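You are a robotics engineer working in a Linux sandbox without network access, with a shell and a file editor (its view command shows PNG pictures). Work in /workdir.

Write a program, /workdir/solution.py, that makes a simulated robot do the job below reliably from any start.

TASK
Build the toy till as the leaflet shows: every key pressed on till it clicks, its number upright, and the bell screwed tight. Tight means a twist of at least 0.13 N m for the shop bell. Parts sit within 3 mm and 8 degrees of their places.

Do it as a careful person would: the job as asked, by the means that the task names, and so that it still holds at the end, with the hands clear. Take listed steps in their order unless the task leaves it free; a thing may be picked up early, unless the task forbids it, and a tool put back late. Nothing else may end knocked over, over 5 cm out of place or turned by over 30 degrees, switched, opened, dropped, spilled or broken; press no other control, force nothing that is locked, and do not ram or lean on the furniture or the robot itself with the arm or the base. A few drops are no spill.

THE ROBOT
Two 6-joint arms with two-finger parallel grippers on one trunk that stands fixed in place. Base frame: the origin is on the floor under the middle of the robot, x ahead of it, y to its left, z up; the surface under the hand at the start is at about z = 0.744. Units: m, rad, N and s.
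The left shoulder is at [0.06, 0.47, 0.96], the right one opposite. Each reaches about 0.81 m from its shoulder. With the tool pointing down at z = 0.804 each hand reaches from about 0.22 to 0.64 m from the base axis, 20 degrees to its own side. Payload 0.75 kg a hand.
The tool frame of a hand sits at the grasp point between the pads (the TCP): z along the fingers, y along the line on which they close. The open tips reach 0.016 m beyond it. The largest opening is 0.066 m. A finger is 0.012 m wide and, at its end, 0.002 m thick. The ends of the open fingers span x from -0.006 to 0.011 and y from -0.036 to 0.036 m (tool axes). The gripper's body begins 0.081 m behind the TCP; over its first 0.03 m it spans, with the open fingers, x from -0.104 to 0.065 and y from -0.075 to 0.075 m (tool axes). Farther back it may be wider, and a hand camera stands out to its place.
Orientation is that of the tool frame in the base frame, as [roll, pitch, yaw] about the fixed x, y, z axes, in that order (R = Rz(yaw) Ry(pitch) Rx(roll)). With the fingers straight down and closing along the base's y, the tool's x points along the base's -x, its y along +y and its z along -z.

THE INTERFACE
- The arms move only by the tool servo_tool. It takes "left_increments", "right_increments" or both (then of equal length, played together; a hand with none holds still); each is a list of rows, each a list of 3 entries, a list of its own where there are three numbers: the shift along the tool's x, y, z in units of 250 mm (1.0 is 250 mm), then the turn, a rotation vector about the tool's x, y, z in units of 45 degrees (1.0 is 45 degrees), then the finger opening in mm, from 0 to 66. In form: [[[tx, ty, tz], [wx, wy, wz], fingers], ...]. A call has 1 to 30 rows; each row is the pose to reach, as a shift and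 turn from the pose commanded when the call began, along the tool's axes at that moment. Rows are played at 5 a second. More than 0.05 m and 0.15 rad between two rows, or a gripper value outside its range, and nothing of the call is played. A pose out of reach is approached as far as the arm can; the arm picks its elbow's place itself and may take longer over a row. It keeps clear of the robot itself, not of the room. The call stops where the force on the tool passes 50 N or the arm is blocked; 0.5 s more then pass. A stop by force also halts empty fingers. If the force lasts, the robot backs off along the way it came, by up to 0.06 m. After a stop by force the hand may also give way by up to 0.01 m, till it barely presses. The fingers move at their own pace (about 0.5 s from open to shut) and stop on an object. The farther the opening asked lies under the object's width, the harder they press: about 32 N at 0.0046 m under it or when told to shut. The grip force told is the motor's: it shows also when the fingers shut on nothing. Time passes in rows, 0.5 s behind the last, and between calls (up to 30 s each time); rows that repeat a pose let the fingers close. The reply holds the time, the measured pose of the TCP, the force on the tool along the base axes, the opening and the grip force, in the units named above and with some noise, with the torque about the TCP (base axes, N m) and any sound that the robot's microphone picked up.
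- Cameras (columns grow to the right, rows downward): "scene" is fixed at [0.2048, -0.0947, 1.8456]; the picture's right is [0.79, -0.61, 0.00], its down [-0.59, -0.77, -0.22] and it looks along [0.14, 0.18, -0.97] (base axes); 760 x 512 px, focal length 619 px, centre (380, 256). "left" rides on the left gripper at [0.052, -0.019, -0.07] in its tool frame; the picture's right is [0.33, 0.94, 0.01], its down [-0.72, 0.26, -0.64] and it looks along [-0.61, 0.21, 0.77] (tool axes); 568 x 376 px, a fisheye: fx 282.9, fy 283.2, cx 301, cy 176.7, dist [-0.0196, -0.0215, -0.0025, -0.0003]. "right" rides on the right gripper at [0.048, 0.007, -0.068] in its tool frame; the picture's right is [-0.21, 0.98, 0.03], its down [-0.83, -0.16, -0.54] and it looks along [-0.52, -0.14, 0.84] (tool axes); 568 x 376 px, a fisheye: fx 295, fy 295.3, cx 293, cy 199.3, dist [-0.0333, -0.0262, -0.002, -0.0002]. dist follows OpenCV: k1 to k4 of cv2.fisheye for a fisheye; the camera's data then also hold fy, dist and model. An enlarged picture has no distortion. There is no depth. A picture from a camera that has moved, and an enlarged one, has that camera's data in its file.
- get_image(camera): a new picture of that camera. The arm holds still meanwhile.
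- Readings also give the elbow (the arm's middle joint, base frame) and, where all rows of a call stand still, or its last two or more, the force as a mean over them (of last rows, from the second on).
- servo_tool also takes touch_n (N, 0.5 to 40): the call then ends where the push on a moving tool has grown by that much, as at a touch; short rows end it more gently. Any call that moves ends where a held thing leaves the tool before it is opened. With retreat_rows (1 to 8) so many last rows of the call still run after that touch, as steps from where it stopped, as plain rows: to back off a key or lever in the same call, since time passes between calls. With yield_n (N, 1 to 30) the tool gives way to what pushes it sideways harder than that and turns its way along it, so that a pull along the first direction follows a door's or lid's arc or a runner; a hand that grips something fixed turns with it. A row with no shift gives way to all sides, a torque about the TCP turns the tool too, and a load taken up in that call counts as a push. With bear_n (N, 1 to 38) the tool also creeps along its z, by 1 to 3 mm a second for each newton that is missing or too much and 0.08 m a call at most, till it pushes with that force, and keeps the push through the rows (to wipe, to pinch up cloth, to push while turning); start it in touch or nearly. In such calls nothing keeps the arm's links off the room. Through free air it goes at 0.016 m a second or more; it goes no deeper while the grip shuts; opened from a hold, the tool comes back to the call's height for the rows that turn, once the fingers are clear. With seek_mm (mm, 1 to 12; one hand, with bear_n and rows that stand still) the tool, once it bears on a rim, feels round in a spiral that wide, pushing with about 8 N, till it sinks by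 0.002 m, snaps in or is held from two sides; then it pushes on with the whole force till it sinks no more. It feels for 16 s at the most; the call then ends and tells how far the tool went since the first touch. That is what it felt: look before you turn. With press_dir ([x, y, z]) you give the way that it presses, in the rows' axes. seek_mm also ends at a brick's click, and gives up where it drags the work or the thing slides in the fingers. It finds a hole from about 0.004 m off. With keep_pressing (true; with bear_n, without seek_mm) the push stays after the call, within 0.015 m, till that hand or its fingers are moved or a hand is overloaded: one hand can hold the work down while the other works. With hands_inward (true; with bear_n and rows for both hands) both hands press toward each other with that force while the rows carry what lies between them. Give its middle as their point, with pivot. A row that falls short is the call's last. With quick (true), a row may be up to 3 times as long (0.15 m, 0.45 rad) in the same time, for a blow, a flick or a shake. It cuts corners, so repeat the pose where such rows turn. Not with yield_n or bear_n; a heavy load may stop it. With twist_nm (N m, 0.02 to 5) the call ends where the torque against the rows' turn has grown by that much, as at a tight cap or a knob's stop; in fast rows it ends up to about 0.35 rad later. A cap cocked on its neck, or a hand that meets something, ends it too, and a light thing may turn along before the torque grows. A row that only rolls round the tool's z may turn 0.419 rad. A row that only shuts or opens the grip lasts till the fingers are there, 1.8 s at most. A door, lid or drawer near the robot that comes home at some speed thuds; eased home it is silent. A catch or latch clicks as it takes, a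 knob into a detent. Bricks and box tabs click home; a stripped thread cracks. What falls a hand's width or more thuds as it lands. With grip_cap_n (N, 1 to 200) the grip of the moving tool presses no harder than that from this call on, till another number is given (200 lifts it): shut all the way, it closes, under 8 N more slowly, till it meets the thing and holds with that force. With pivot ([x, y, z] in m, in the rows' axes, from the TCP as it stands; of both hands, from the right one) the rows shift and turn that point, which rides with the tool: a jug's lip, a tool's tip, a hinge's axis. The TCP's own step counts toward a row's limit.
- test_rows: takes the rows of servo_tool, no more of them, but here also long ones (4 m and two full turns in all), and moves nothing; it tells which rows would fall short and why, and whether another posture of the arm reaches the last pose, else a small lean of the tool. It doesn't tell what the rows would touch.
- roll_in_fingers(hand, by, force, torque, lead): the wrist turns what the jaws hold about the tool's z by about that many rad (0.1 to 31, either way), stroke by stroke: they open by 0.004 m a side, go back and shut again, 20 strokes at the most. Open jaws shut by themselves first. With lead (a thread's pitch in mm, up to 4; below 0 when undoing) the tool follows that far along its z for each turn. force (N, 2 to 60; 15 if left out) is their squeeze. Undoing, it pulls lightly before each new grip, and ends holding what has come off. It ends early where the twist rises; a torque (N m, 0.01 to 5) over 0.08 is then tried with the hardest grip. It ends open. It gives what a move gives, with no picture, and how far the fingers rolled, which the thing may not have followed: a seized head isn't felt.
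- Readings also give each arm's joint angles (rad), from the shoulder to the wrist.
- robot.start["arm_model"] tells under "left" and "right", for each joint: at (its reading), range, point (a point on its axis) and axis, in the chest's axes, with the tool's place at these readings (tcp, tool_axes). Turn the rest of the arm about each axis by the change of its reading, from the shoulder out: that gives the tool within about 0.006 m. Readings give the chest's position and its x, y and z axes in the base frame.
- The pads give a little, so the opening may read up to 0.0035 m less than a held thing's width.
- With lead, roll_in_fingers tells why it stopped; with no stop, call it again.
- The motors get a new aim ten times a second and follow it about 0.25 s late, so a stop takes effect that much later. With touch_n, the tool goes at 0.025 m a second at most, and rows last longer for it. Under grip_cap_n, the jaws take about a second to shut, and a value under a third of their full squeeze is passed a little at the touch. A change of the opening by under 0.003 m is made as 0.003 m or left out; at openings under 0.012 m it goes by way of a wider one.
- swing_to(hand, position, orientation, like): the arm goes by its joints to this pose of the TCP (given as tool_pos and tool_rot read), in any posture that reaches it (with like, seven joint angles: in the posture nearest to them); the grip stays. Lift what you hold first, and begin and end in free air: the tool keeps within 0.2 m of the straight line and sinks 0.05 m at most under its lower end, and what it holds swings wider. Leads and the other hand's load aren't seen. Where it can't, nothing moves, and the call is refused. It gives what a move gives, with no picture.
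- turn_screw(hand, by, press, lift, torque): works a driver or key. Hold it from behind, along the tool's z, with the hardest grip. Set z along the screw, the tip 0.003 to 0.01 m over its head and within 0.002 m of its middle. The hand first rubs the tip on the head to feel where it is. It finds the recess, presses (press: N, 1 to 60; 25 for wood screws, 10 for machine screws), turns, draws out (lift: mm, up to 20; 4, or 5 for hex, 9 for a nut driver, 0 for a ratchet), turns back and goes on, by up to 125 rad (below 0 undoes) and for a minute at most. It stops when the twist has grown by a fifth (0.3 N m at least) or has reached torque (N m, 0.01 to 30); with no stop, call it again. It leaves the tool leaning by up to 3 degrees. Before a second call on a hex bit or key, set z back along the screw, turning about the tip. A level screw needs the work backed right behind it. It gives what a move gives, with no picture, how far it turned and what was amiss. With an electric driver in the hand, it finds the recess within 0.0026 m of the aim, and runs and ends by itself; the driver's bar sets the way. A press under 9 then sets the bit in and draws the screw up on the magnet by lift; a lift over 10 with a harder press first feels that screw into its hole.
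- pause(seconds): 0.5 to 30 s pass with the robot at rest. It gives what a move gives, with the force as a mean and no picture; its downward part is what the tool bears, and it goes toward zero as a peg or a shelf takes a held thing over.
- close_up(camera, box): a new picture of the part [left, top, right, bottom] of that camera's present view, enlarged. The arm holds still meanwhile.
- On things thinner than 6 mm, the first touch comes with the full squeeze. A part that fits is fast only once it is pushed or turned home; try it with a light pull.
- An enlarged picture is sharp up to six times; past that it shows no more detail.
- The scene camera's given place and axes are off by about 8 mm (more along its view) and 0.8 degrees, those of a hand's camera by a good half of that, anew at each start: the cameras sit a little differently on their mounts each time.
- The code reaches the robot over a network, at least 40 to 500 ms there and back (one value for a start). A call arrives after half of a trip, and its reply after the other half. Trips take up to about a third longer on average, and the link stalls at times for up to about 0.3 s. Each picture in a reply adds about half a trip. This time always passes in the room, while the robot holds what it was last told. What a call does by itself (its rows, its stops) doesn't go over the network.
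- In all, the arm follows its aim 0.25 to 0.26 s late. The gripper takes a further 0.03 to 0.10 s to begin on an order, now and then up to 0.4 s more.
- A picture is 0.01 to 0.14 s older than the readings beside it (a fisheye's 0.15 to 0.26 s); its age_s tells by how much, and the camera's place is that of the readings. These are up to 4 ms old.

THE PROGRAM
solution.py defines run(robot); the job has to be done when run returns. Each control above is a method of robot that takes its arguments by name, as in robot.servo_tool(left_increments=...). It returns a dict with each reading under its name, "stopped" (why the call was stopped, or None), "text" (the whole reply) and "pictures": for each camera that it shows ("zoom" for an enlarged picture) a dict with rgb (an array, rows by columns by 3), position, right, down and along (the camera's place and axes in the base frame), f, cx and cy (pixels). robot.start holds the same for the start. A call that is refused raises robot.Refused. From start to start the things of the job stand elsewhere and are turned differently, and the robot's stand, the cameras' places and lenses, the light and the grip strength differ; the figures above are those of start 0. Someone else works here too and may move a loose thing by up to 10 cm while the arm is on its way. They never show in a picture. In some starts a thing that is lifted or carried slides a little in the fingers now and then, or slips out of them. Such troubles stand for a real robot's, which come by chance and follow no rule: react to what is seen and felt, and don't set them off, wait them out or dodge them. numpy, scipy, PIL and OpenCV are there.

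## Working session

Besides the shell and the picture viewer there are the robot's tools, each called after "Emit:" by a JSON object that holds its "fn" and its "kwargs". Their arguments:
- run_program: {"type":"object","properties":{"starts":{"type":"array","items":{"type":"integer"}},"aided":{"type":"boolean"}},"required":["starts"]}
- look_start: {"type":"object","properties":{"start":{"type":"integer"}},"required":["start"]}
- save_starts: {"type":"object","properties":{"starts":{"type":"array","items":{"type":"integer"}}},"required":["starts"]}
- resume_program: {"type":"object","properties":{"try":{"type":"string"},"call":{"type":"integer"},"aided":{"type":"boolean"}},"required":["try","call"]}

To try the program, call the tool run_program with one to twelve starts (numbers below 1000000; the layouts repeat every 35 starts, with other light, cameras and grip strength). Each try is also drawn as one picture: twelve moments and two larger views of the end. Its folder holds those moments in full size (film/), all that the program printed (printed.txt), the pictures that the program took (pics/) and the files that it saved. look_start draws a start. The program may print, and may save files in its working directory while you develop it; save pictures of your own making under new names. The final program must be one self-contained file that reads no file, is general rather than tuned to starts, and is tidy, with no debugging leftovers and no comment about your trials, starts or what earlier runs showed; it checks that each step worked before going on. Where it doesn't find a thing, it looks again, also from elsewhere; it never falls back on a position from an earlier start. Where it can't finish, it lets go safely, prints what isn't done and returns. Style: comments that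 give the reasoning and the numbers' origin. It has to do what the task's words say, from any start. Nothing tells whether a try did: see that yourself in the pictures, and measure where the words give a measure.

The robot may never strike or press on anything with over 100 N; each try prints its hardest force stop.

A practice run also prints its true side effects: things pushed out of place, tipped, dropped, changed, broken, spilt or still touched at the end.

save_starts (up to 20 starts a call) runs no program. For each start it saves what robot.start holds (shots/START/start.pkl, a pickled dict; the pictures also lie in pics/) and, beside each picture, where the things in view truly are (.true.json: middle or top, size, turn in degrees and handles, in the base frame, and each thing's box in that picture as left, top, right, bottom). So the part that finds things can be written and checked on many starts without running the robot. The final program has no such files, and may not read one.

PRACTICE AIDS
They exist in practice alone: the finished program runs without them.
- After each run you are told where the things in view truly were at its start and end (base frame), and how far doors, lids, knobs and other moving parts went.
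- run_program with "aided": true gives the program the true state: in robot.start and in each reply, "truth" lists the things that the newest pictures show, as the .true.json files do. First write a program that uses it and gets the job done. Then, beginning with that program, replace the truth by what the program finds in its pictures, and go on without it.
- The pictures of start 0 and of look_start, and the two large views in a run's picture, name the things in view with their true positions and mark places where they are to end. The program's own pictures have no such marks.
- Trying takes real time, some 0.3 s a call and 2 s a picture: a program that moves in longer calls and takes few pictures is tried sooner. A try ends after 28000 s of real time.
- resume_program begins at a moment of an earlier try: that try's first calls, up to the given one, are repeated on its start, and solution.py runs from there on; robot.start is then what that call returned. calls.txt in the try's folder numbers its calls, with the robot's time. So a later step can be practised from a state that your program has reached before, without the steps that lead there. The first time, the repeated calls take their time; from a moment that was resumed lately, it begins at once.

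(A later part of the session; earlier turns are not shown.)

Emit:
{"fn": "run_program", "kwargs": {"starts": [528,529,530,531,532,533,534,617]}}

```text
start 528: the program ran to its end; ended at 16 s after 12 calls; force stops 0; side effects: none; picture: runs/068_start528/film.png
truly, at the start (base frame, m): till body middle [0.505, -0.094, 0.786], turned 174.0 degrees; cash insert middle [0.537, 0.28, 0.762], turned 3.0 degrees; display post middle [0.52, -0.525, 0.78], turned -148.0 degrees; price display middle [0.473, -0.431, 0.766], turned -23.0 degrees; paper roll middle [0.256, -0.153, 0.761], turned 152.0 degrees; gold play coin middle [0.265, -0.504, 0.766], turned 84.0 degrees; silver play coin middle [0.274, -0.403, 0.764], turned 85.0 degrees; brown play coin middle [0.27, -0.455, 0.762], turned -96.0 degrees; number five key middle [0.264, 0.102, 0.752], turned -89.0 degrees; number seven key middle [0.343, 0.079, 0.752], turned 64.0 degrees; number two key middle [0.39, 0.202, 0.752], turned 112.0 degrees; number nine key middle [0.334, 0.239, 0.752], turned -32.0 degrees; number one key middle [0.394, 0.037, 0.752], turned -90.0 degrees; number zero key middle [0.454, 0.046, 0.752], turned -166.0 degrees; number eight key middle [0.396, 0.332, 0.752], turned 23.0 degrees; number three key middle [0.402, 0.092, 0.752], turned 28.0 degrees
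truly, at the end (base frame, m): till body middle [0.505, -0.094, 0.786], turned 174.0 degrees; cash insert middle [0.537, 0.28, 0.762], turned 3.0 degrees; display post middle [0.52, -0.525, 0.78], turned -148.0 degrees; price display middle [0.473, -0.431, 0.766], turned -23.0 degrees; paper roll middle [0.256, -0.153, 0.761], turned 152.0 degrees; gold play coin middle [0.265, -0.504, 0.766], turned 84.0 degrees; silver play coin middle [0.274, -0.403, 0.764], turned 85.0 degrees; brown play coin middle [0.27, -0.455, 0.762], turned -96.0 degrees; number five key middle [0.264, 0.102, 0.752], turned -89.0 degrees; number seven key middle [0.343, 0.079, 0.752], turned 64.0 degrees; number two key middle [0.39, 0.202, 0.752], turned 112.0 degrees; number nine key middle [0.334, 0.239, 0.752], turned -32.0 degrees; number one key middle [0.394, 0.037, 0.752], turned -90.0 degrees; number zero key middle [0.454, 0.046, 0.752], turned -166.0 degrees; number eight key middle [0.396, 0.332, 0.752], turned 23.0 degrees; number three key middle [0.402, 0.092, 0.752], turned 28.0 degrees
Stopped: the till is not to be seen. Not done: all of it

start 529: the program ran to its end; ended at 1395 s after 1040 calls; force stops 0; side effects: none; picture: runs/068_start529/film.png
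truly, at the start (base frame, m): till body middle [0.564, -0.039, 0.778], turned 164.0 degrees; cash insert middle [0.587, 0.266, 0.756], turned -179.0 degrees; display post middle [0.653, -0.263, 0.772], turned -56.0 degrees; price display middle [0.365, -0.101, 0.759], turned -147.0 degrees; paper roll middle [0.592, -0.379, 0.755], turned 14.0 degrees; gold play coin middle [0.348, -0.289, 0.76], turned 122.0 degrees; silver play coin middle [0.398, -0.37, 0.758], turned 123.0 degrees; brown play coin middle [0.374, -0.33, 0.756], turned -57.0 degrees; number five key middle [0.406, 0.148, 0.746], turned 79.0 degrees; number seven key middle [0.63, 0.12, 0.746], turned 8.0 degrees; number two key middle [0.407, 0.321, 0.746], turned -28.0 degrees; number nine key middle [0.29, 0.031, 0.746], turned 111.0 degrees; number one key middle [0.467, 0.105, 0.746], turned -82.0 degrees; number zero key middle [0.354, 0.128, 0.746], turned 137.0 degrees; number eight key middle [0.398, 0.225, 0.746], turned 13.0 degrees; number three key middle [0.388, 0.27, 0.746], turned -32.0 degrees
truly, at the end (base frame, m): till body middle [0.392, 0.005, 0.778], turned -164.0 degrees; cash insert middle [0.383, 0.039, 0.762], turned -164.0 degrees; display post middle [0.455, -0.041, 0.824], turned 15.0 degrees; price display middle [0.454, -0.041, 0.864], turned -165.0 degrees; paper roll middle [0.331, -0.067, 0.809], turned 16.0 degrees; gold play coin middle [0.311, -0.013, 0.806], turned 15.0 degrees; silver play coin middle [0.305, 0.017, 0.804], turned 16.0 degrees; brown play coin middle [0.296, 0.045, 0.802], turned -165.0 degrees; number five key middle [0.433, 0.039, 0.797], turned -164.0 degrees; number seven key middle [0.478, 0.014, 0.797], turned -164.0 degrees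; number two key middle [0.423, 0.074, 0.797], turned -164.0 degrees; number nine key middle [0.407, -0.006, 0.797], turned -164.0 degrees; number one key middle [0.458, 0.084, 0.797], turned -164.0 degrees; number zero key middle [0.351, 0.054, 0.797], turned -164.0 degrees; number eight key middle [0.442, 0.004, 0.797], turned -164.0 degrees; number three key middle [0.388, 0.065, 0.797], turned -164.0 degrees
bell: tightened with 0.21 N m
The till is built.

start 530: the program ran to its end; ended at 1482 s after 1061 calls; force stops 0; side effects: none; picture: runs/068_start530/film.png
truly, at the start (base frame, m): till body middle [0.562, 0.036, 0.785], turned -48.0 degrees; cash insert middle [0.567, 0.351, 0.764], turned -80.0 degrees; display post middle [0.576, -0.25, 0.779], turned -151.0 degrees; price display middle [0.442, -0.053, 0.767], turned 107.0 degrees; paper roll middle [0.723, -0.319, 0.763], turned -23.0 degrees; gold play coin middle [0.352, -0.28, 0.768], turned 100.0 degrees; silver play coin middle [0.336, -0.192, 0.766], turned 100.0 degrees; brown play coin middle [0.344, -0.237, 0.764], turned 100.0 degrees; number five key middle [0.331, 0.083, 0.755], turned 76.0 degrees; number seven key middle [0.315, 0.469, 0.755], turned -173.0 degrees; number two key middle [0.37, -0.072, 0.755], turned -180.0 degrees; number nine key middle [0.31, 0.05, 0.755], turned 118.0 degrees; number one key middle [0.312, 0.308, 0.755], turned -173.0 degrees; number zero key middle [0.374, 0.177, 0.755], turned -171.0 degrees; number eight key middle [0.458, 0.33, 0.755], turned 70.0 degrees; number three key middle [0.544, 0.216, 0.755], turned 61.0 degrees
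truly, at the end (base frame, m): till body middle [0.399, 0.025, 0.785], turned -164.0 degrees; cash insert middle [0.39, 0.058, 0.77], turned -164.0 degrees; display post middle [0.459, -0.017, 0.828], turned -164.0 degrees; price display middle [0.459, -0.017, 0.866], turned -164.0 degrees; paper roll middle [0.342, -0.042, 0.814], turned 16.0 degrees; gold play coin middle [0.326, 0.008, 0.812], turned -165.0 degrees; silver play coin middle [0.318, 0.036, 0.81], turned -164.0 degrees; brown play coin middle [0.308, 0.063, 0.808], turned -164.0 degrees; number five key middle [0.437, 0.058, 0.803], turned -164.0 degrees; number seven key middle [0.48, 0.034, 0.803], turned -164.0 degrees; number two key middle [0.428, 0.091, 0.803], turned -164.0 degrees; number nine key middle [0.413, 0.015, 0.803], turned -164.0 degrees; number one key middle [0.461, 0.1, 0.803], turned -164.0 degrees; number zero key middle [0.36, 0.072, 0.803], turned -164.0 degrees; number eight key middle [0.446, 0.025, 0.803], turned -164.0 degrees; number three key middle [0.395, 0.082, 0.803], turned -164.0 degrees
the till could not be carried to its site
bell: tightened with 0.21 N m
The till is built.

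start 531: the program ran to its end; ended at 1378 s after 1051 calls; force stops 0; side effects: none; picture: runs/068_start531/film.png
truly, at the start (base frame, m): till body middle [0.531, -0.026, 0.784], turned -101.0 degrees; cash insert middle [0.48, 0.3, 0.76], turned 79.0 degrees; display post middle [0.393, -0.022, 0.777], turned 171.0 degrees; price display middle [0.455, -0.372, 0.763], turned -150.0 degrees; paper roll middle [0.271, -0.238, 0.759], turned -160.0 degrees; gold play coin middle [0.388, -0.291, 0.764], turned -121.0 degrees; silver play coin middle [0.341, -0.379, 0.762], turned 62.0 degrees; brown play coin middle [0.364, -0.336, 0.76], turned 64.0 degrees; number five key middle [0.363, 0.343, 0.75], turned 10.0 degrees; number seven key middle [0.634, 0.213, 0.75], turned -93.0 degrees; number two key middle [0.342, 0.198, 0.75], turned 34.0 degrees; number nine key middle [0.31, 0.131, 0.75], turned 102.0 degrees; number one key middle [0.285, 0.324, 0.75], turned -118.0 degrees; number zero key middle [0.346, 0.007, 0.75], turned -123.0 degrees; number eight key middle [0.337, 0.522, 0.75], turned -149.0 degrees; number three key middle [0.512, 0.149, 0.75], turned -161.0 degrees
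truly, at the end (base frame, m): till body middle [0.375, -0.009, 0.784], turned -165.0 degrees; cash insert middle [0.366, 0.027, 0.766], turned -165.0 degrees; display post middle [0.442, -0.058, 0.832], turned 105.0 degrees; price display middle [0.443, -0.057, 0.875], turned -165.0 degrees; paper roll middle [0.31, -0.085, 0.817], turned -165.0 degrees; gold play coin middle [0.292, -0.028, 0.814], turned 14.0 degrees; silver play coin middle [0.282, 0.003, 0.811], turned -165.0 degrees; brown play coin middle [0.275, 0.034, 0.809], turned -165.0 degrees; number five key middle [0.419, 0.027, 0.804], turned -165.0 degrees; number seven key middle [0.466, 0.0, 0.804], turned -165.0 degrees; number two key middle [0.409, 0.064, 0.804], turned -165.0 degrees; number nine key middle [0.392, -0.02, 0.804], turned -165.0 degrees; number one key middle [0.446, 0.075, 0.804], turned -165.0 degrees; number zero key middle [0.332, 0.044, 0.804], turned -165.0 degrees; number eight key middle [0.429, -0.01, 0.804], turned -165.0 degrees; number three key middle [0.371, 0.054, 0.804], turned -164.0 degrees
bell: tightened with 0.27 N m
The till is built.

start 532: the program ran to its end; ended at 1172 s after 905 calls; force stops 0; side effects: none; picture: runs/068_start532/film.png
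truly, at the start (base frame, m): till body middle [0.498, 0.041, 0.778], turned 178.0 degrees; cash insert middle [0.578, 0.44, 0.755], turned -87.0 degrees; display post middle [0.432, -0.214, 0.772], turned -69.0 degrees; price display middle [0.585, -0.302, 0.758], turned 103.0 degrees; paper roll middle [0.483, -0.267, 0.753], turned 7.0 degrees; gold play coin middle [0.292, -0.255, 0.759], turned -113.0 degrees; silver play coin middle [0.332, -0.162, 0.757], turned 70.0 degrees; brown play coin middle [0.312, -0.21, 0.754], turned 67.0 degrees; number five key middle [0.63, 0.179, 0.744], turned 75.0 degrees; number seven key middle [0.427, 0.371, 0.744], turned 149.0 degrees; number two key middle [0.315, 0.417, 0.744], turned -77.0 degrees; number nine key middle [0.346, 0.189, 0.744], turned -68.0 degrees; number one key middle [0.298, 0.145, 0.744], turned 126.0 degrees; number zero key middle [0.321, 0.365, 0.744], turned -115.0 degrees; number eight key middle [0.342, 0.293, 0.744], turned 17.0 degrees; number three key middle [0.426, 0.496, 0.744], turned -35.0 degrees
truly, at the end (base frame, m): till body middle [0.378, -0.001, 0.778], turned -165.0 degrees; cash insert middle [0.369, 0.037, 0.761], turned -165.0 degrees; display post middle [0.445, -0.05, 0.827], turned -75.0 degrees; price display middle [0.445, -0.049, 0.87], turned -165.0 degrees; paper roll middle [0.312, -0.077, 0.812], turned 15.0 degrees; gold play coin middle [0.294, -0.02, 0.808], turned 15.0 degrees; silver play coin middle [0.283, 0.012, 0.806], turned -165.0 degrees; brown play coin middle [0.277, 0.043, 0.804], turned -165.0 degrees; number five key middle [0.421, 0.036, 0.799], turned -165.0 degrees; number seven key middle [0.469, 0.008, 0.799], turned -165.0 degrees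; number two key middle [0.411, 0.073, 0.799], turned -165.0 degrees; number nine key middle [0.394, -0.012, 0.799], turned -165.0 degrees; number one key middle [0.449, 0.084, 0.799], turned -165.0 degrees; number zero key middle [0.334, 0.052, 0.799], turned -165.0 degrees; number eight key middle [0.432, -0.002, 0.799], turned -165.0 degrees; number three key middle [0.374, 0.063, 0.799], turned -165.0 degrees
bell: tightened with 0.20 N m
The till is built.

start 533: the program ran to its end; ended at 1410 s after 1089 calls; force stops 0; side effects: none; picture: runs/068_start533/film.png
truly, at the start (base frame, m): till body middle [0.598, -0.095, 0.783], turned -69.0 degrees; cash insert middle [0.577, 0.301, 0.76], turned -165.0 degrees; display post middle [0.38, -0.157, 0.777], turned 24.0 degrees; price display middle [0.328, -0.277, 0.763], turned 108.0 degrees; paper roll middle [0.612, -0.407, 0.758], turned 0.0 degrees; gold play coin middle [0.42, -0.418, 0.764], turned -76.0 degrees; silver play coin middle [0.395, -0.32, 0.762], turned -76.0 degrees; brown play coin middle [0.408, -0.37, 0.76], turned 104.0 degrees; number five key middle [0.308, 0.069, 0.75], turned 85.0 degrees; number seven key middle [0.466, 0.205, 0.75], turned -82.0 degrees; number two key middle [0.428, 0.007, 0.75], turned -4.0 degrees; number nine key middle [0.322, 0.167, 0.75], turned -89.0 degrees; number one key middle [0.394, 0.069, 0.75], turned 62.0 degrees; number zero key middle [0.46, 0.313, 0.75], turned 95.0 degrees; number eight key middle [0.478, 0.099, 0.75], turned -157.0 degrees; number three key middle [0.437, -0.074, 0.75], turned 16.0 degrees
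truly, at the end (base frame, m): till body middle [0.412, -0.025, 0.783], turned -150.0 degrees; cash insert middle [0.394, 0.009, 0.766], turned -150.0 degrees; display post middle [0.489, -0.055, 0.832], turned -60.0 degrees; price display middle [0.489, -0.055, 0.875], turned -150.0 degrees; paper roll middle [0.367, -0.115, 0.817], turned 30.0 degrees; gold play coin middle [0.335, -0.064, 0.814], turned 29.0 degrees; silver play coin middle [0.32, -0.036, 0.811], turned 30.0 degrees; brown play coin middle [0.304, -0.008, 0.809], turned -150.0 degrees; number five key middle [0.445, 0.021, 0.803], turned -150.0 degrees; number seven key middle [0.498, 0.007, 0.803], turned -151.0 degrees; number two key middle [0.426, 0.055, 0.803], turned -150.0 degrees; number nine key middle [0.431, -0.032, 0.803], turned -151.0 degrees; number one key middle [0.46, 0.074, 0.803], turned -150.0 degrees; number zero key middle [0.357, 0.015, 0.803], turned -150.0 degrees; number eight key middle [0.464, -0.012, 0.803], turned -151.0 degrees; number three key middle [0.392, 0.036, 0.803], turned -150.0 degrees
bell: tightened with 0.30 N m
The till is built.

start 534: the program ran to its end; ended at 3651 s after 2316 calls; force stops 0; side effects: none; picture: runs/068_start534/film.png
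truly, at the start (base frame, m): till body middle [0.515, -0.024, 0.787], turned -77.0 degrees; cash insert middle [0.552, 0.22, 0.764], turned -134.0 degrees; display post middle [0.704, -0.167, 0.781], turned -95.0 degrees; price display middle [0.382, -0.33, 0.767], turned -68.0 degrees; paper roll middle [0.56, -0.491, 0.763], turned -84.0 degrees; gold play coin middle [0.448, -0.229, 0.768], turned 103.0 degrees; silver play coin middle [0.47, -0.321, 0.766], turned 103.0 degrees; brown play coin middle [0.459, -0.276, 0.764], turned 103.0 degrees; number five key middle [0.308, 0.22, 0.755], turned -26.0 degrees; number seven key middle [0.368, 0.328, 0.755], turned 50.0 degrees; number two key middle [0.385, 0.282, 0.755], turned -103.0 degrees; number nine key middle [0.338, 0.066, 0.755], turned -158.0 degrees; number one key middle [0.291, 0.357, 0.755], turned 6.0 degrees; number zero key middle [0.331, 0.127, 0.755], turned 173.0 degrees; number eight key middle [0.566, 0.43, 0.755], turned 167.0 degrees; number three key middle [0.369, -0.017, 0.755], turned -149.0 degrees
truly, at the end (base frame, m): till body middle [0.412, 0.001, 0.787], turned -165.0 degrees; cash insert middle [0.404, 0.035, 0.77], turned -165.0 degrees; display post middle [0.704, -0.167, 0.781], turned -95.0 degrees; price display middle [0.382, -0.33, 0.767], turned -68.0 degrees; paper roll middle [0.56, -0.491, 0.763], turned -84.0 degrees; gold play coin middle [0.334, -0.016, 0.815], turned -166.0 degrees; silver play coin middle [0.324, 0.013, 0.813], turned -166.0 degrees; brown play coin middle [0.318, 0.043, 0.811], turned -166.0 degrees; number five key middle [0.453, 0.035, 0.805], turned -165.0 degrees; number seven key middle [0.497, 0.009, 0.805], turned -165.0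 degrees; number two key middle [0.444, 0.07, 0.805], turned -165.0 degrees; number nine key middle [0.427, -0.01, 0.805], turned -165.0 degrees; number one key middle [0.479, 0.079, 0.805], turned -165.0 degrees; number zero key middle [0.372, 0.051, 0.805], turned -165.0 degrees; number eight key middle [0.462, -0.001, 0.805], turned -165.0 degrees; number three key middle [0.409, 0.06, 0.805], turned -165.0 degrees
something lies where the key 6 was to be set down
the left arm was stopped: stopped in row 6 (left hand): the held thing left the tool; the commanded pose is now the measured one
bell: tightened with 0.31 N m
the roll is not to be found
the roll is not to be found
the roll is not to be found
the roll is not to be found
the roll is not to be found
Stopped: the roll is not to be found. Not done: roll, post, display

start 617: the program ran to its end; ended at 1595 s after 1040 calls; force stops 0; side effects: none; picture: runs/068_start617/film.png
truly, at the start (base frame, m): till body middle [0.454, -0.077, 0.777], turned -176.0 degrees; cash insert middle [0.513, 0.311, 0.757], turned 10.0 degrees; display post middle [0.205, -0.135, 0.772], turned -154.0 degrees; price display middle [0.451, -0.368, 0.76], turned 86.0 degrees; paper roll middle [0.259, -0.24, 0.756], turned 91.0 degrees; gold play coin middle [0.35, -0.413, 0.76], turned 94.0 degrees; silver play coin middle [0.344, -0.327, 0.759], turned 97.0 degrees; brown play coin middle [0.347, -0.371, 0.757], turned 94.0 degrees; number five key middle [0.262, 0.359, 0.748], turned 174.0 degrees; number seven key middle [0.257, 0.292, 0.748], turned 4.0 degrees; number two key middle [0.301, 0.055, 0.748], turned 64.0 degrees; number nine key middle [0.3, -0.106, 0.748], turned 45.0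 degrees; number one key middle [0.28, 0.192, 0.748], turned 130.0 degrees; number zero key middle [0.525, 0.11, 0.748], turned -103.0 degrees; number eight key middle [0.262, -0.03, 0.748], turned 141.0 degrees; number three key middle [0.217, 0.133, 0.748], turned 79.0 degrees
truly, at the end (base frame, m): till body middle [0.354, -0.016, 0.777], turned 179.0 degrees; cash insert middle [0.355, 0.018, 0.762], turned 179.0 degrees; display post middle [0.398, -0.072, 0.819], turned 89.0 degrees; price display middle [0.398, -0.072, 0.856], turned 179.0 degrees; paper roll middle [0.282, -0.063, 0.806], turned 179.0 degrees; gold play coin middle [0.282, -0.012, 0.803], turned 179.0 degrees; silver play coin middle [0.282, 0.017, 0.801], turned 180.0 degrees; brown play coin middle [0.281, 0.044, 0.799], turned 180.0 degrees; number five key middle [0.399, 0.004, 0.795], turned 180.0 degrees; number seven key middle [0.432, -0.03, 0.795], turned 180.0 degrees; number two key middle [0.399, 0.037, 0.795], turned 179.0 degrees; number nine key middle [0.365, -0.029, 0.795], turned 180.0 degrees; number one key middle [0.433, 0.037, 0.795], turned 179.0 degrees; number zero key middle [0.331, 0.038, 0.795], turned 180.0 degrees; number eight key middle [0.399, -0.029, 0.795], turned 179.0 degrees; number three key middle [0.366, 0.037, 0.795], turned 179.0 degrees
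the right arm was stopped: stopped in row 2 (right hand): the held thing left the tool; the commanded pose is now the measured one
bell: tightened with 0.24 N m
The till is built.
```

```bash
cd /workdir && cat dev/raw.py; cat runs/068_start528/calls.txt; ls runs/068_start528/pics; python3 dev/raw.py 068_528 3 480 0-20
```

```text
# usage: raw.py 051_223 cols size n... -> /tmp/a.png
import sys,glob,cv2,numpy as np,json,os
d='/workdir/runs/'+sys.argv[1].replace('_','_start'); cols,S=int(sys.argv[2]),int(sys.argv[3]); ims=[]
for a in sys.argv[4:]:
    for n in range(int(a.split('-')[0]),int(a.split('-')[-1])+1):
        f=f'{d}/pics/{n:03d}_zoom.png'
        if not os.path.exists(f): continue
        im=cv2.imread(f)[::-1,::-1]; j=json.load(open(f[:-3]+'json')); s=S/max(im.shape[:2]); im=cv2.resize(im,None,fx=s,fy=s,interpolation=cv2.INTER_AREA)
        c=np.zeros((S,S,3),np.uint8); c[:im.shape[0],:im.shape[1]]=im
        cv2.putText(c,f"{n} "+' '.join('%.2f'%v for v in j['position']),(3,14),0,0.45,(0,255,255),1); ims.append(c)
while len(ims)%cols: ims.append(ims[0]*0)
cv2.imwrite('/tmp/a.png',np.vstack([np.hstack(ims[i:i+cols]) for i in range(0,len(ims),cols)]))
1 1.9 s swing_to
2 3.9 s swing_to
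3 5.9 s swing_to
4 6.2 s close_up
5 8.1 s swing_to
6 8.5 s close_up
7 10.9 s swing_to
8 11.3 s close_up
9 13.1 s swing_to
10 13.4 s close_up
11 15.4 s swing_to
12 15.7 s close_up
000_left.json
000_left.png
000_right.json
000_right.png
000_scene.json
000_scene.png
005_zoom.json
005_zoom.png
007_zoom.json
007_zoom.png
010_zoom.json
010_zoom.png
012_zoom.json
012_zoom.png
014_zoom.json
014_zoom.png
```

View /tmp/a.png

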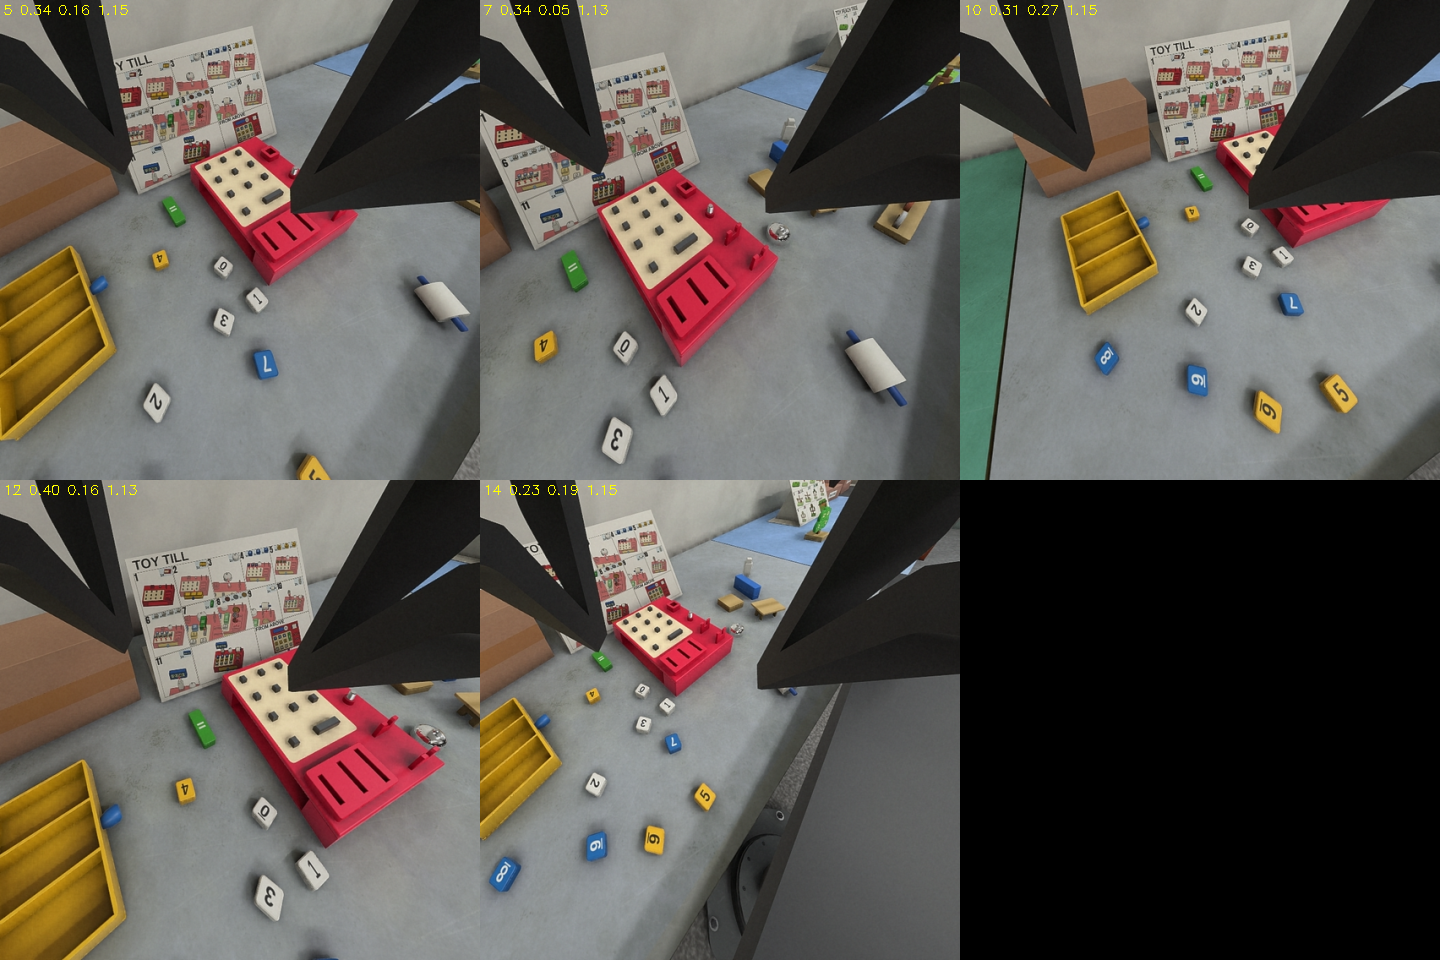

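```bash
cd /workdir && cat src/f_find.py
```

```text
# ---------------------------------------------------------------- finding things

def on_level(pic, pixels, z):
    """Where the pixels' rays meet the level z."""
    rays = pic.rays(np.asarray(pixels, float)) @ pic.pose[:3, :3].T
    return pic.pose[:3, 3] + rays * (z - pic.pose[2, 3]) / np.minimum(rays[..., 2:], -0.05)


def blobs(mask, least):
    """Outlines of the mask's patches of at least so many pixels, largest first."""
    found = cv2.findContours(mask.astype(np.uint8), cv2.RETR_EXTERNAL, cv2.CHAIN_APPROX_SIMPLE)[0]
    return sorted((c[:, 0] for c in found if cv2.contourArea(c) >= least), key=cv2.contourArea, reverse=True)


def find_till(pic, table, solids=TILL):
    """Looks for the till anywhere in a picture: tries each large red patch, turned each of four ways."""
    best = Fit(None)
    for patch in blobs(pic.log[..., 0] - pic.log[..., 1] > 0.65, 1500)[:2]:
        middle, sides, angle = cv2.minAreaRect(on_level(pic, patch, table + 0.04)[:, :2].astype(np.float32))
        if not 0.1 < min(sides) < 0.3:
            continue
        for quarter in range(4):
            T = inv(pic.pose) @ pose([*middle, table], Rz((angle + 90 * quarter) * DEG))
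            for reach, slack in ((0.04, 3 * MM), (0.015, MM), (0.004, 0.4 * MM)):
                fit = fit_shape(pic, solids, T, belief([0.03] * 3 + [0.07, 0.07, 0.2]), reach, pic.fingers, slack)
                T = fit.T
            best = max(best, fit, key=lambda f: f.share)
    return best


SURE = 0.75                                          # a sighting that scores this needs no second one
LIKELY = 0.6                                         # one that scores this is the part, though its marks may be out of sight
GREY, RED, BLUE, GREEN, YELLOW, TAN = range(6)
# What each colour may look like: in some light, brass and copper can't be told from wood.
TINTS = {"grey": [GREY], "chrome": [GREY], "blue": [BLUE], "green": [GREEN], "yellow": [YELLOW],
         "wood": [YELLOW, TAN], "brown": [YELLOW, TAN]}


def tints_of(pic, logs):
    """Sorts log colours into tints. The picture's grey things, which are mostly table, set the white balance."""
    tint = (pic.log - pic.log[..., 1:2])[::8, ::8].reshape(-1, 3)
    greys = tint[(norm(tint) < 0.2) & (pic.log[::8, ::8, 1].ravel() > 4.3)]
    r, g, b = np.moveaxis(logs - (np.median(greys, 0) if len(greys) > 200 else 0), -1, 0)
    return np.select([(r - g > 0.72) & (g - b < 0.3), (b - r > 0.35) & (b - g > 0.12), (g - r > 0.25) & (g > b),
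                      (g - b > 0.55) & (g - b > 1.8 * (r - g)), (r - g > 0.32) | (r - b > 0.25)], [RED, BLUE, GREEN, YELLOW, TAN], GREY)


class Overview:
    """A wide picture, shrunk to about 1.2 mm a pixel and sorted into bare table and patches of colour."""

    def __init__(self, pic, table):
        self.pic, self.table = pic, table
        distance = apply(inv(pic.pose), on_level(pic, pic.size / 2, table))[2]
        self.step = max(1, round(1.2 * MM * pic.f / distance))
        self.per_m = pic.f / distance / self.step
        log = pic.blurred(0.7 * self.step)[::self.step, ::self.step]
        self.tints = tints_of(pic, log)
        ground = on_level(pic, np.indices(log.shape[:2])[::-1].transpose(1, 2, 0) * self.step, table)
        light = log.mean(2)
        slope = np.hypot(*np.gradient(light))
        self.hidden = self.covered(pic.fingers, 3)
        # The table is the smooth grey that hangs together over a hand's breadth at least. The leaflet's
        # paper is lighter by 0.2 or more, and the robot's own plate darker by 0.6.
        smooth = (self.tints == GREY) & (slope < 0.02) & ~self.hidden
        count, labels = cv2.connectedComponents(cv2.erode(smooth.astype(np.uint8), np.ones((3, 3))), connectivity=4)
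        areas = np.bincount(labels.ravel(), minlength=count)
        shades = np.bincount(labels.ravel(), light.ravel(), count) / np.maximum(areas, 1)
        central = smooth & (np.abs(ground[..., 0] - 0.45) < 0.19) & (np.abs(ground[..., 1]) < 0.55)
        usual = np.median(light[central if central.sum() > 200 else ~self.hidden])
        wide = (areas > (0.05 * self.per_m) ** 2) & (shades < usual + 0.15) & (shades > usual - 0.5) & (np.arange(count) > 0)
        self.bare = cv2.dilate(wide[labels].astype(np.uint8), np.ones((3, 3))) > 0
        self.plain = self.bare | smooth & (light < usual)          # that, and the table in deep shade
        # White parts are grey too, but their tops are lighter than what lies round them.
        self.light = light - cv2.medianBlur(np.uint8(np.clip(100 * (light - 3.1), 0, 255)), 61) / 100 > 3.1 + 0.12
        self.stuff = ((self.tints == TAN) | (self.tints == GREY) & (light > usual + 0.1)) & ~self.bare & ~self.hidden

    def shows(self, mask, points):
        """Which of the room's points fall on the mask."""
        px = self.pic.pixels(apply(inv(self.pic.pose), points))
        index = np.clip(np.rint(px / self.step), 0, np.array(mask.shape[::-1]) - 1).astype(int)
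        return mask[index[:, 1], index[:, 0]] & self.pic.inside(px)

    def covered(self, bodies, margin):
        """The pixels that bodies in the camera's frame cover."""
        mask = np.zeros(self.tints.shape, np.uint8)
        for solids, T in bodies:
            for solid in solids:
                px = np.clip(self.pic.pixels(apply(T, solid.points)) / self.step, -3e4, 3e4)
                cv2.fillConvexPoly(mask, cv2.convexHull(px.round().astype(np.int32)), 1)
        return cv2.dilate(mask, np.ones((2 * margin + 1,) * 2)) > 0

    def patches(self, colour, known):
        """The patches of a colour that lie on the table and that no known body explains: (pixel, length in m)."""
        explained = self.covered(known, 2)
        mask = np.isin(self.tints, TINTS[colour]) & ~self.bare & ~self.hidden & ~explained
        if colour == "grey":
            mask = cv2.morphologyEx(np.uint8(mask & self.light), cv2.MORPH_CLOSE, np.ones((5, 5)))
        width = 2
        if colour == "chrome":                       # a mirror has any tint and lightness: all that is sure is its size
            mask, width = ~self.bare & ~self.hidden & ~explained & (self.tints != TAN), round(0.024 * self.per_m)
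            mask = cv2.morphologyEx(np.uint8(mask), cv2.MORPH_CLOSE, np.ones((7, 7)))
        mask = cv2.morphologyEx(np.uint8(mask), cv2.MORPH_OPEN, cv2.getStructuringElement(cv2.MORPH_ELLIPSE, (width, width)))
        for blob in blobs(mask, (5 * MM * self.per_m) ** 2):
            middle, sides, _ = cv2.minAreaRect(blob)
            around = middle + circle(max(sides) / 2 + 0.025 * self.per_m, 0)[None, :, :2]
            pixel = np.array(middle) * self.step
            point = on_level(self.pic, pixel, self.table + 0.015)
            if sample(np.float32(self.plain | explained), around).mean() > 0.2 and in_reach(point):
                yield pixel, max(sides) * self.step * apply(inv(self.pic.pose), point)[2] / self.pic.f

    def unexplained(self, known):
        """Pixels, 2 cm apart, on anything at all that has table beside it and that no known body explains."""
        pitch = round(0.02 * self.per_m)
        other = cv2.blur(np.float32(~self.plain & ~self.hidden & ~self.covered(known, 3)), (pitch, pitch)) > 0.3
        beside = cv2.blur(np.float32(self.plain), (3 * pitch, 3 * pitch)) > 0.15
        pixels = np.argwhere((other & beside)[::pitch, ::pitch])[:, ::-1] * pitch * self.step
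        return [pixel for pixel in pixels if in_reach(on_level(self.pic, pixel, self.table + 0.015))]


def in_reach(point):
    """Within 0.81 m of a shoulder, and ahead of the robot's own plate."""
    return point[0] > 0.15 and np.hypot(point[0] - 0.06, abs(point[1]) - 0.47) < 0.81


def settle(pic, solids, T, others, reach, leaning=False):
    """Fits a shape that is at rest near pose T. Gives its pose and the share of its outline found.

    The cameras' tilt is good to 0.01 rad, and their height is better known than a small outline tells it;
    only a shape that may be leaning on something is given more freedom.
    """
    radius = max(norm(solid.points[:, :2]).max() for solid in solids)
    height, tilt = (3 * MM, 0.12) if leaning else (0.015 * radius, 0.01)
    for slack in (0.8 * MM if reach > 2 * MM else 0.3 * MM, 0.3 * MM):
        spread = max(reach, 3 * MM)
        prior = belief([spread, spread, height, tilt, tilt, min(spread / radius, 0.2)], T)
        fit = fit_shape(pic, solids, inv(pic.pose) @ T, prior, reach, others, slack)
        T, reach = pic.pose @ fit.T, 1.5 * MM
    return T, fit.share


def settle_lying(pic, part, T, others, reach, leaning=False):
    """settle, for a part that, unless it is leaning, can only have slid and turned on what it lies on."""
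    F, share = settle(pic, part.solids, T, others, reach, leaning)
    R = Rz(yaw_of(F @ inv(T))) @ T[:3, :3]
    middle = on_level(pic, pic.pixels(apply(inv(pic.pose) @ F, part.middle)), apply(T, part.middle)[2])
    return F if leaning else pose(middle - R @ part.middle, R), share


def locate(pic, part, pixel, reach, level, rests, others, leaning):
    """The best fit of a part that lies on a level, in any of these ways, about this pixel.

    The guesses are 15 degrees apart. A fit draws a part's ends in from 5 mm off, so a long part gets a second set between them.
    """
    back = inv(pic.pose)

    def guesses(first_yaw):
        for rest, period in rests:
            for yaw in np.arange(first_yaw, period - 1e-3, 15 * DEG):
                T = pose([0, 0, level], Rz(yaw)) @ rest
                middle = apply(T, part.middle)
                T = shifted(T, on_level(pic, pixel, middle[2]) - middle)
                per_m = pic.f / (back @ T)[2, 3]
                points, normals, owners = outline(pic, (part.solids, back @ T), others, max(3, part.radius * per_m / 10))
                if len(points) >= 12:
                    looks = np.array([LOOKS[part.solids[k].look] for k in owners])
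                    shift, _, score = best_shift(pic, pic.pixels(apply(back @ T, points)), normals, looks,
                                                 max(reach, min(0.6 * part.radius, 0.03)) * per_m)
                    yield score, shifted(T, on_level(pic, pixel + shift, middle[2]) - on_level(pic, pixel, middle[2]))

    fits = [settle_lying(pic, part, T, others, 0.15 * part.radius, leaning)
            for first_yaw in [0] + [7.5 * DEG] * int(part.radius > 0.04) for _, T in sorted(guesses(first_yaw), key=lambda g: -g[0])[:3]]
    return max(fits, key=lambda f: f[1], default=(None, 0))


def seen_on(pic, T, points, normal, others):
    """Log colours of points on a face of the body at T, and which of them the camera sees."""
    seen = apply(inv(pic.pose) @ T, points)
    facing = unit(pic.pose[:3, 3] - apply(T, points)) @ (T[:3, :3] @ normal) > 0.17
    clear = first_hits(seen / seen[:, 2:], others)[0] > seen[:, 2] - MM
    return sample(pic.log, pic.pixels(seen)[None])[0], facing & clear & pic.inside(pic.pixels(seen), 2)


def sign_match(pic, part, T, others):
    """How well the key's top at pose T shows its sign (1 is perfect, below 0 another sign); None where it can't be seen."""
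    grid = (np.indices((42, 42))[::-1].reshape(2, -1).T - 20.5) / 2
    logs, visible = seen_on(pic, T, np.c_[grid, np.full(len(grid), 7.5)] * MM * part.scale, Z, others)
    if visible[np.abs(grid).max(1) < 8].mean() < 0.9:
        return None
    # Signs are light on blue and green, else dark. What is wider than the socket (21 px are 10.5 mm) is a shadow, and is divided out.
    sense = 1 if part.colour in ("blue", "green") else -1
    ink = sense * np.exp(sense * cv2.morphologyEx(sense * logs[:, 0].reshape(42, 42), cv2.MORPH_TOPHAT, np.ones((21, 21))))
    if ink[6:-6, 6:-6].std() < 0.08 * abs(ink.mean()):
        return 0.0

    def match(name, quarters=0):
        return cv2.matchTemplate(cv2.GaussianBlur(np.rot90(ink, quarters), (0, 0), 0.7), SIGNS[name], cv2.TM_CCOEFF_NORMED).max()

    rivals = [match(name, k) for row in KEY_ROWS if part.name in row for name in row for k in range(4)]
    if match("socket") > max(rivals, default=1):
        return 0.0
    return match(part.name) if match(part.name) >= max(rivals, default=0) else -max(rivals, default=0)


def screen_match(pic, part, T, others):
    """How well the display at pose T shows a screen in front, none behind, and a hole below, none on top."""
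    def face(points, normal):
        logs, visible = seen_on(pic, T, np.array(points) * MM * part.scale, normal, others)
        return logs[visible] if visible.mean() > 0.4 else None

    tests = []
    for side in (-1, 1):
        logs = face([(x, 12 * side, z) for z in (-6, 1, 8) for x in range(-28, 29, 4)], side * Y)
        if logs is not None:
            tests.append((np.median(logs[:, 2] - logs[:, 0]) < 0.25) == (side < 0))
        middle, beside = (face([(x, y, 20 * side) for x in (-d, d) for y in (-3, 3)], side * Z) for d in (3, 18))
        if middle is not None and beside is not None:
            tests.append((middle.mean() < beside.mean() - 0.2) == (side < 0))
    return 0.0 if not all(tests) else 1.0 if len(tests) == 2 else None


def knob_match(pic, part, T, others):
    """Whether the drawer at pose T shows its blue knob in front, and none behind; None where neither end can be seen."""
    ends = apply(inv(pic.pose) @ T, np.array([(0, -70, 25), (0, 70, 25)]) * MM * part.scale)
    visible = first_hits(ends / ends[:, 2:], [(part.solids[:1], inv(pic.pose) @ T)] + others)[0] > ends[:, 2]
    visible &= pic.inside(pic.pixels(ends), 2)
    blue = tints_of(pic, sample(pic.blurred(3), pic.pixels(ends)[None])[0]) == BLUE
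    return float(np.all((blue == [True, False])[visible])) if visible.any() else None


def inside_of(pic, part, T, others):
    """The visible pixels of a grid over the inner part of a body's picture, and their share of that grid."""
    body = inv(pic.pose) @ T
    solids = part.solids[:2 if part.name == "bell" else 1]
    px = pic.pixels(apply(body, np.vstack([solid.points for solid in solids])))
    grid = px.min(0) + np.ptp(px, axis=0) * np.indices((24, 24)).reshape(2, -1).T / 23
    grid = grid[first_hits(pic.rays(grid), [(solids, body)])[1] >= 0]
    grid = grid.mean(0) + 0.85 * (grid - grid.mean(0))
    which = first_hits(pic.rays(grid), [(solids, body)] + others)[1]
    visible = (which < len(solids)) & pic.inside(grid, 2)
    return grid[None, visible], visible.mean()


def speckled(pic, pixels):
    """Whether there is no smooth place among the pixels. On the floor's speckles, any outline finds edges."""
    grain = cv2.blur(np.abs(pic.blurred(1.5) - pic.blurred(3))[..., 1], (11, 11))
    return np.percentile(sample(grain, pixels), 15) > 0.006


def judge(pic, part, T, share, others, expected=False):
    """Is the thing whose outline fits at T this part? Gives a score (0: no; up to 0.65: which way round isn't seen) and its pose."""
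    pixels, in_view = inside_of(pic, part, T, others) if share > 0.6 else (None, 0)
    if in_view < 0.45:
        return 0.0, T
    logs = sample(pic.log, pixels)[0]
    coloured = np.isin(tints_of(pic, logs), TINTS[part.colour]).mean()
    mottle = np.ptp(np.percentile(logs[:, 1], [4, 96]))
    note("judge", part.name, T, share, in_view, coloured, mottle)
    # Chrome mirrors the lamps and the dark robot; the post and the roll are plain. Glare and shade can
    # spoil both signs, so where the part is expected, a good outline is enough.
    alike = coloured > 0.4 and {"bell": mottle > 0.6, "post": mottle < 0.85, "roll": mottle < 0.85}.get(part.name, True)
    if not (alike or expected and share > 0.8):
        return 0.0, T
    by_outline = in_view * share ** 3 * (expected or share > 0.75)       # without marks, it takes nearly all of it to be sure
    by_outline *= not (part.colour in ("grey", "brown") and speckled(pic, pixels))
    if len(part.lookalikes) == 1:
        return by_outline, T
    # Of the turns with the same outline, take one whose marks are seen, else one that has them out of sight;
    # of equals, the first, which is T itself.
    marks = {"drawer": knob_match, "display": screen_match}.get(part.name, sign_match)
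    matches = [marks(pic, part, T @ S, others) for S in part.lookalikes]
    best = int(np.argmax([(0.7 if match is None else match) - 1e-3 * k for k, match in enumerate(matches)]))
    if matches[best] is None:
        return 0.65 * by_outline * (min(match or 0 for match in matches) > -0.75), T @ part.lookalikes[best]
    return share * min(1, in_view + 0.25) * matches[best] * (matches[best] > 0.7), T @ part.lookalikes[best]


def identify(pic, point, length, level, candidates, others, fallen, leaning):
    """Which of the candidate parts lies about this point? Gives judge's verdict and the part."""
    pixel, fits, verdicts = pic.pixels(apply(inv(pic.pose), point)), {}, []
    for part in candidates:
        if part.radius not in fits:                  # keys of one colour share a fit
            fits[part.radius] = locate(pic, part, pixel, abs(length / 2 - part.radius), level,
                                       part.rests if fallen else part.rests[:1], others, leaning)
        score, T = judge(pic, part, *fits[part.radius], others)
        verdicts.append((score * (fallen or score > 0 and T[2, 2] > 0.9), T, part))
    return max(verdicts, key=lambda v: v[0])


def coins_in_rack(pic, parts, T, others):
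    """The coins seen in the slots of the rack at pose T, as (coin, score, pose). The slots are 47.5 mm apart.

    Against the rack's own wood, in whatever light, silver is bluer, and copper is redder than brass is. An empty slot is only darker.
    """
    def place(name, x):
        return T @ pose(np.array([x, 0, SLOTS[name][1] / 2 + 4]) * MM * rack.scale)

    rack, steps = parts["rack"], {}
    wood, visible = seen_on(pic, T, np.array([(x, y, 13) for x in (-70, -24, 24, 70) for y in (-15, 15)]) * MM * rack.scale, Z, others)
    others = others + [(rack.solids, inv(pic.pose) @ T)]
    for x in (-47.5, 0, 47.5):
        pixels, in_view = inside_of(pic, parts["brown"], place("brown", x), others)
        if in_view > 0.6 and visible.sum() > 3:
            steps[x] = np.median(sample(pic.log, pixels)[0], 0) - np.median(wood[visible], 0)
    names, redness = {}, {}
    for x, (r, g, b) in steps.items():
        red = r - g - 0.15 * (g - b)
        if b - r > 0.18:
            names[x] = "silver"
        elif r - b > 0.12 and (red > 0.16 or r + 2 * (r - b) > -0.2):
            redness[x] = red
    names.update({x: "brown" if red > (np.mean([*redness.values()]) if len(redness) == 2 else 0.14) else "gold" for x, red in redness.items()})
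    for x, name in names.items():
        fit = fit_shape(pic, parts[name].solids, inv(pic.pose) @ place(name, x),
                        belief([2 * MM, 0.7 * MM, 0.5 * MM, 0.05, 0.001, 0.02]), 2 * MM, others, 0.3 * MM)
        note("coin", name, steps[x], fit.share)
        if fit.share > 0.6:
            yield parts[name], fit.share, pic.pose @ fit.T
```

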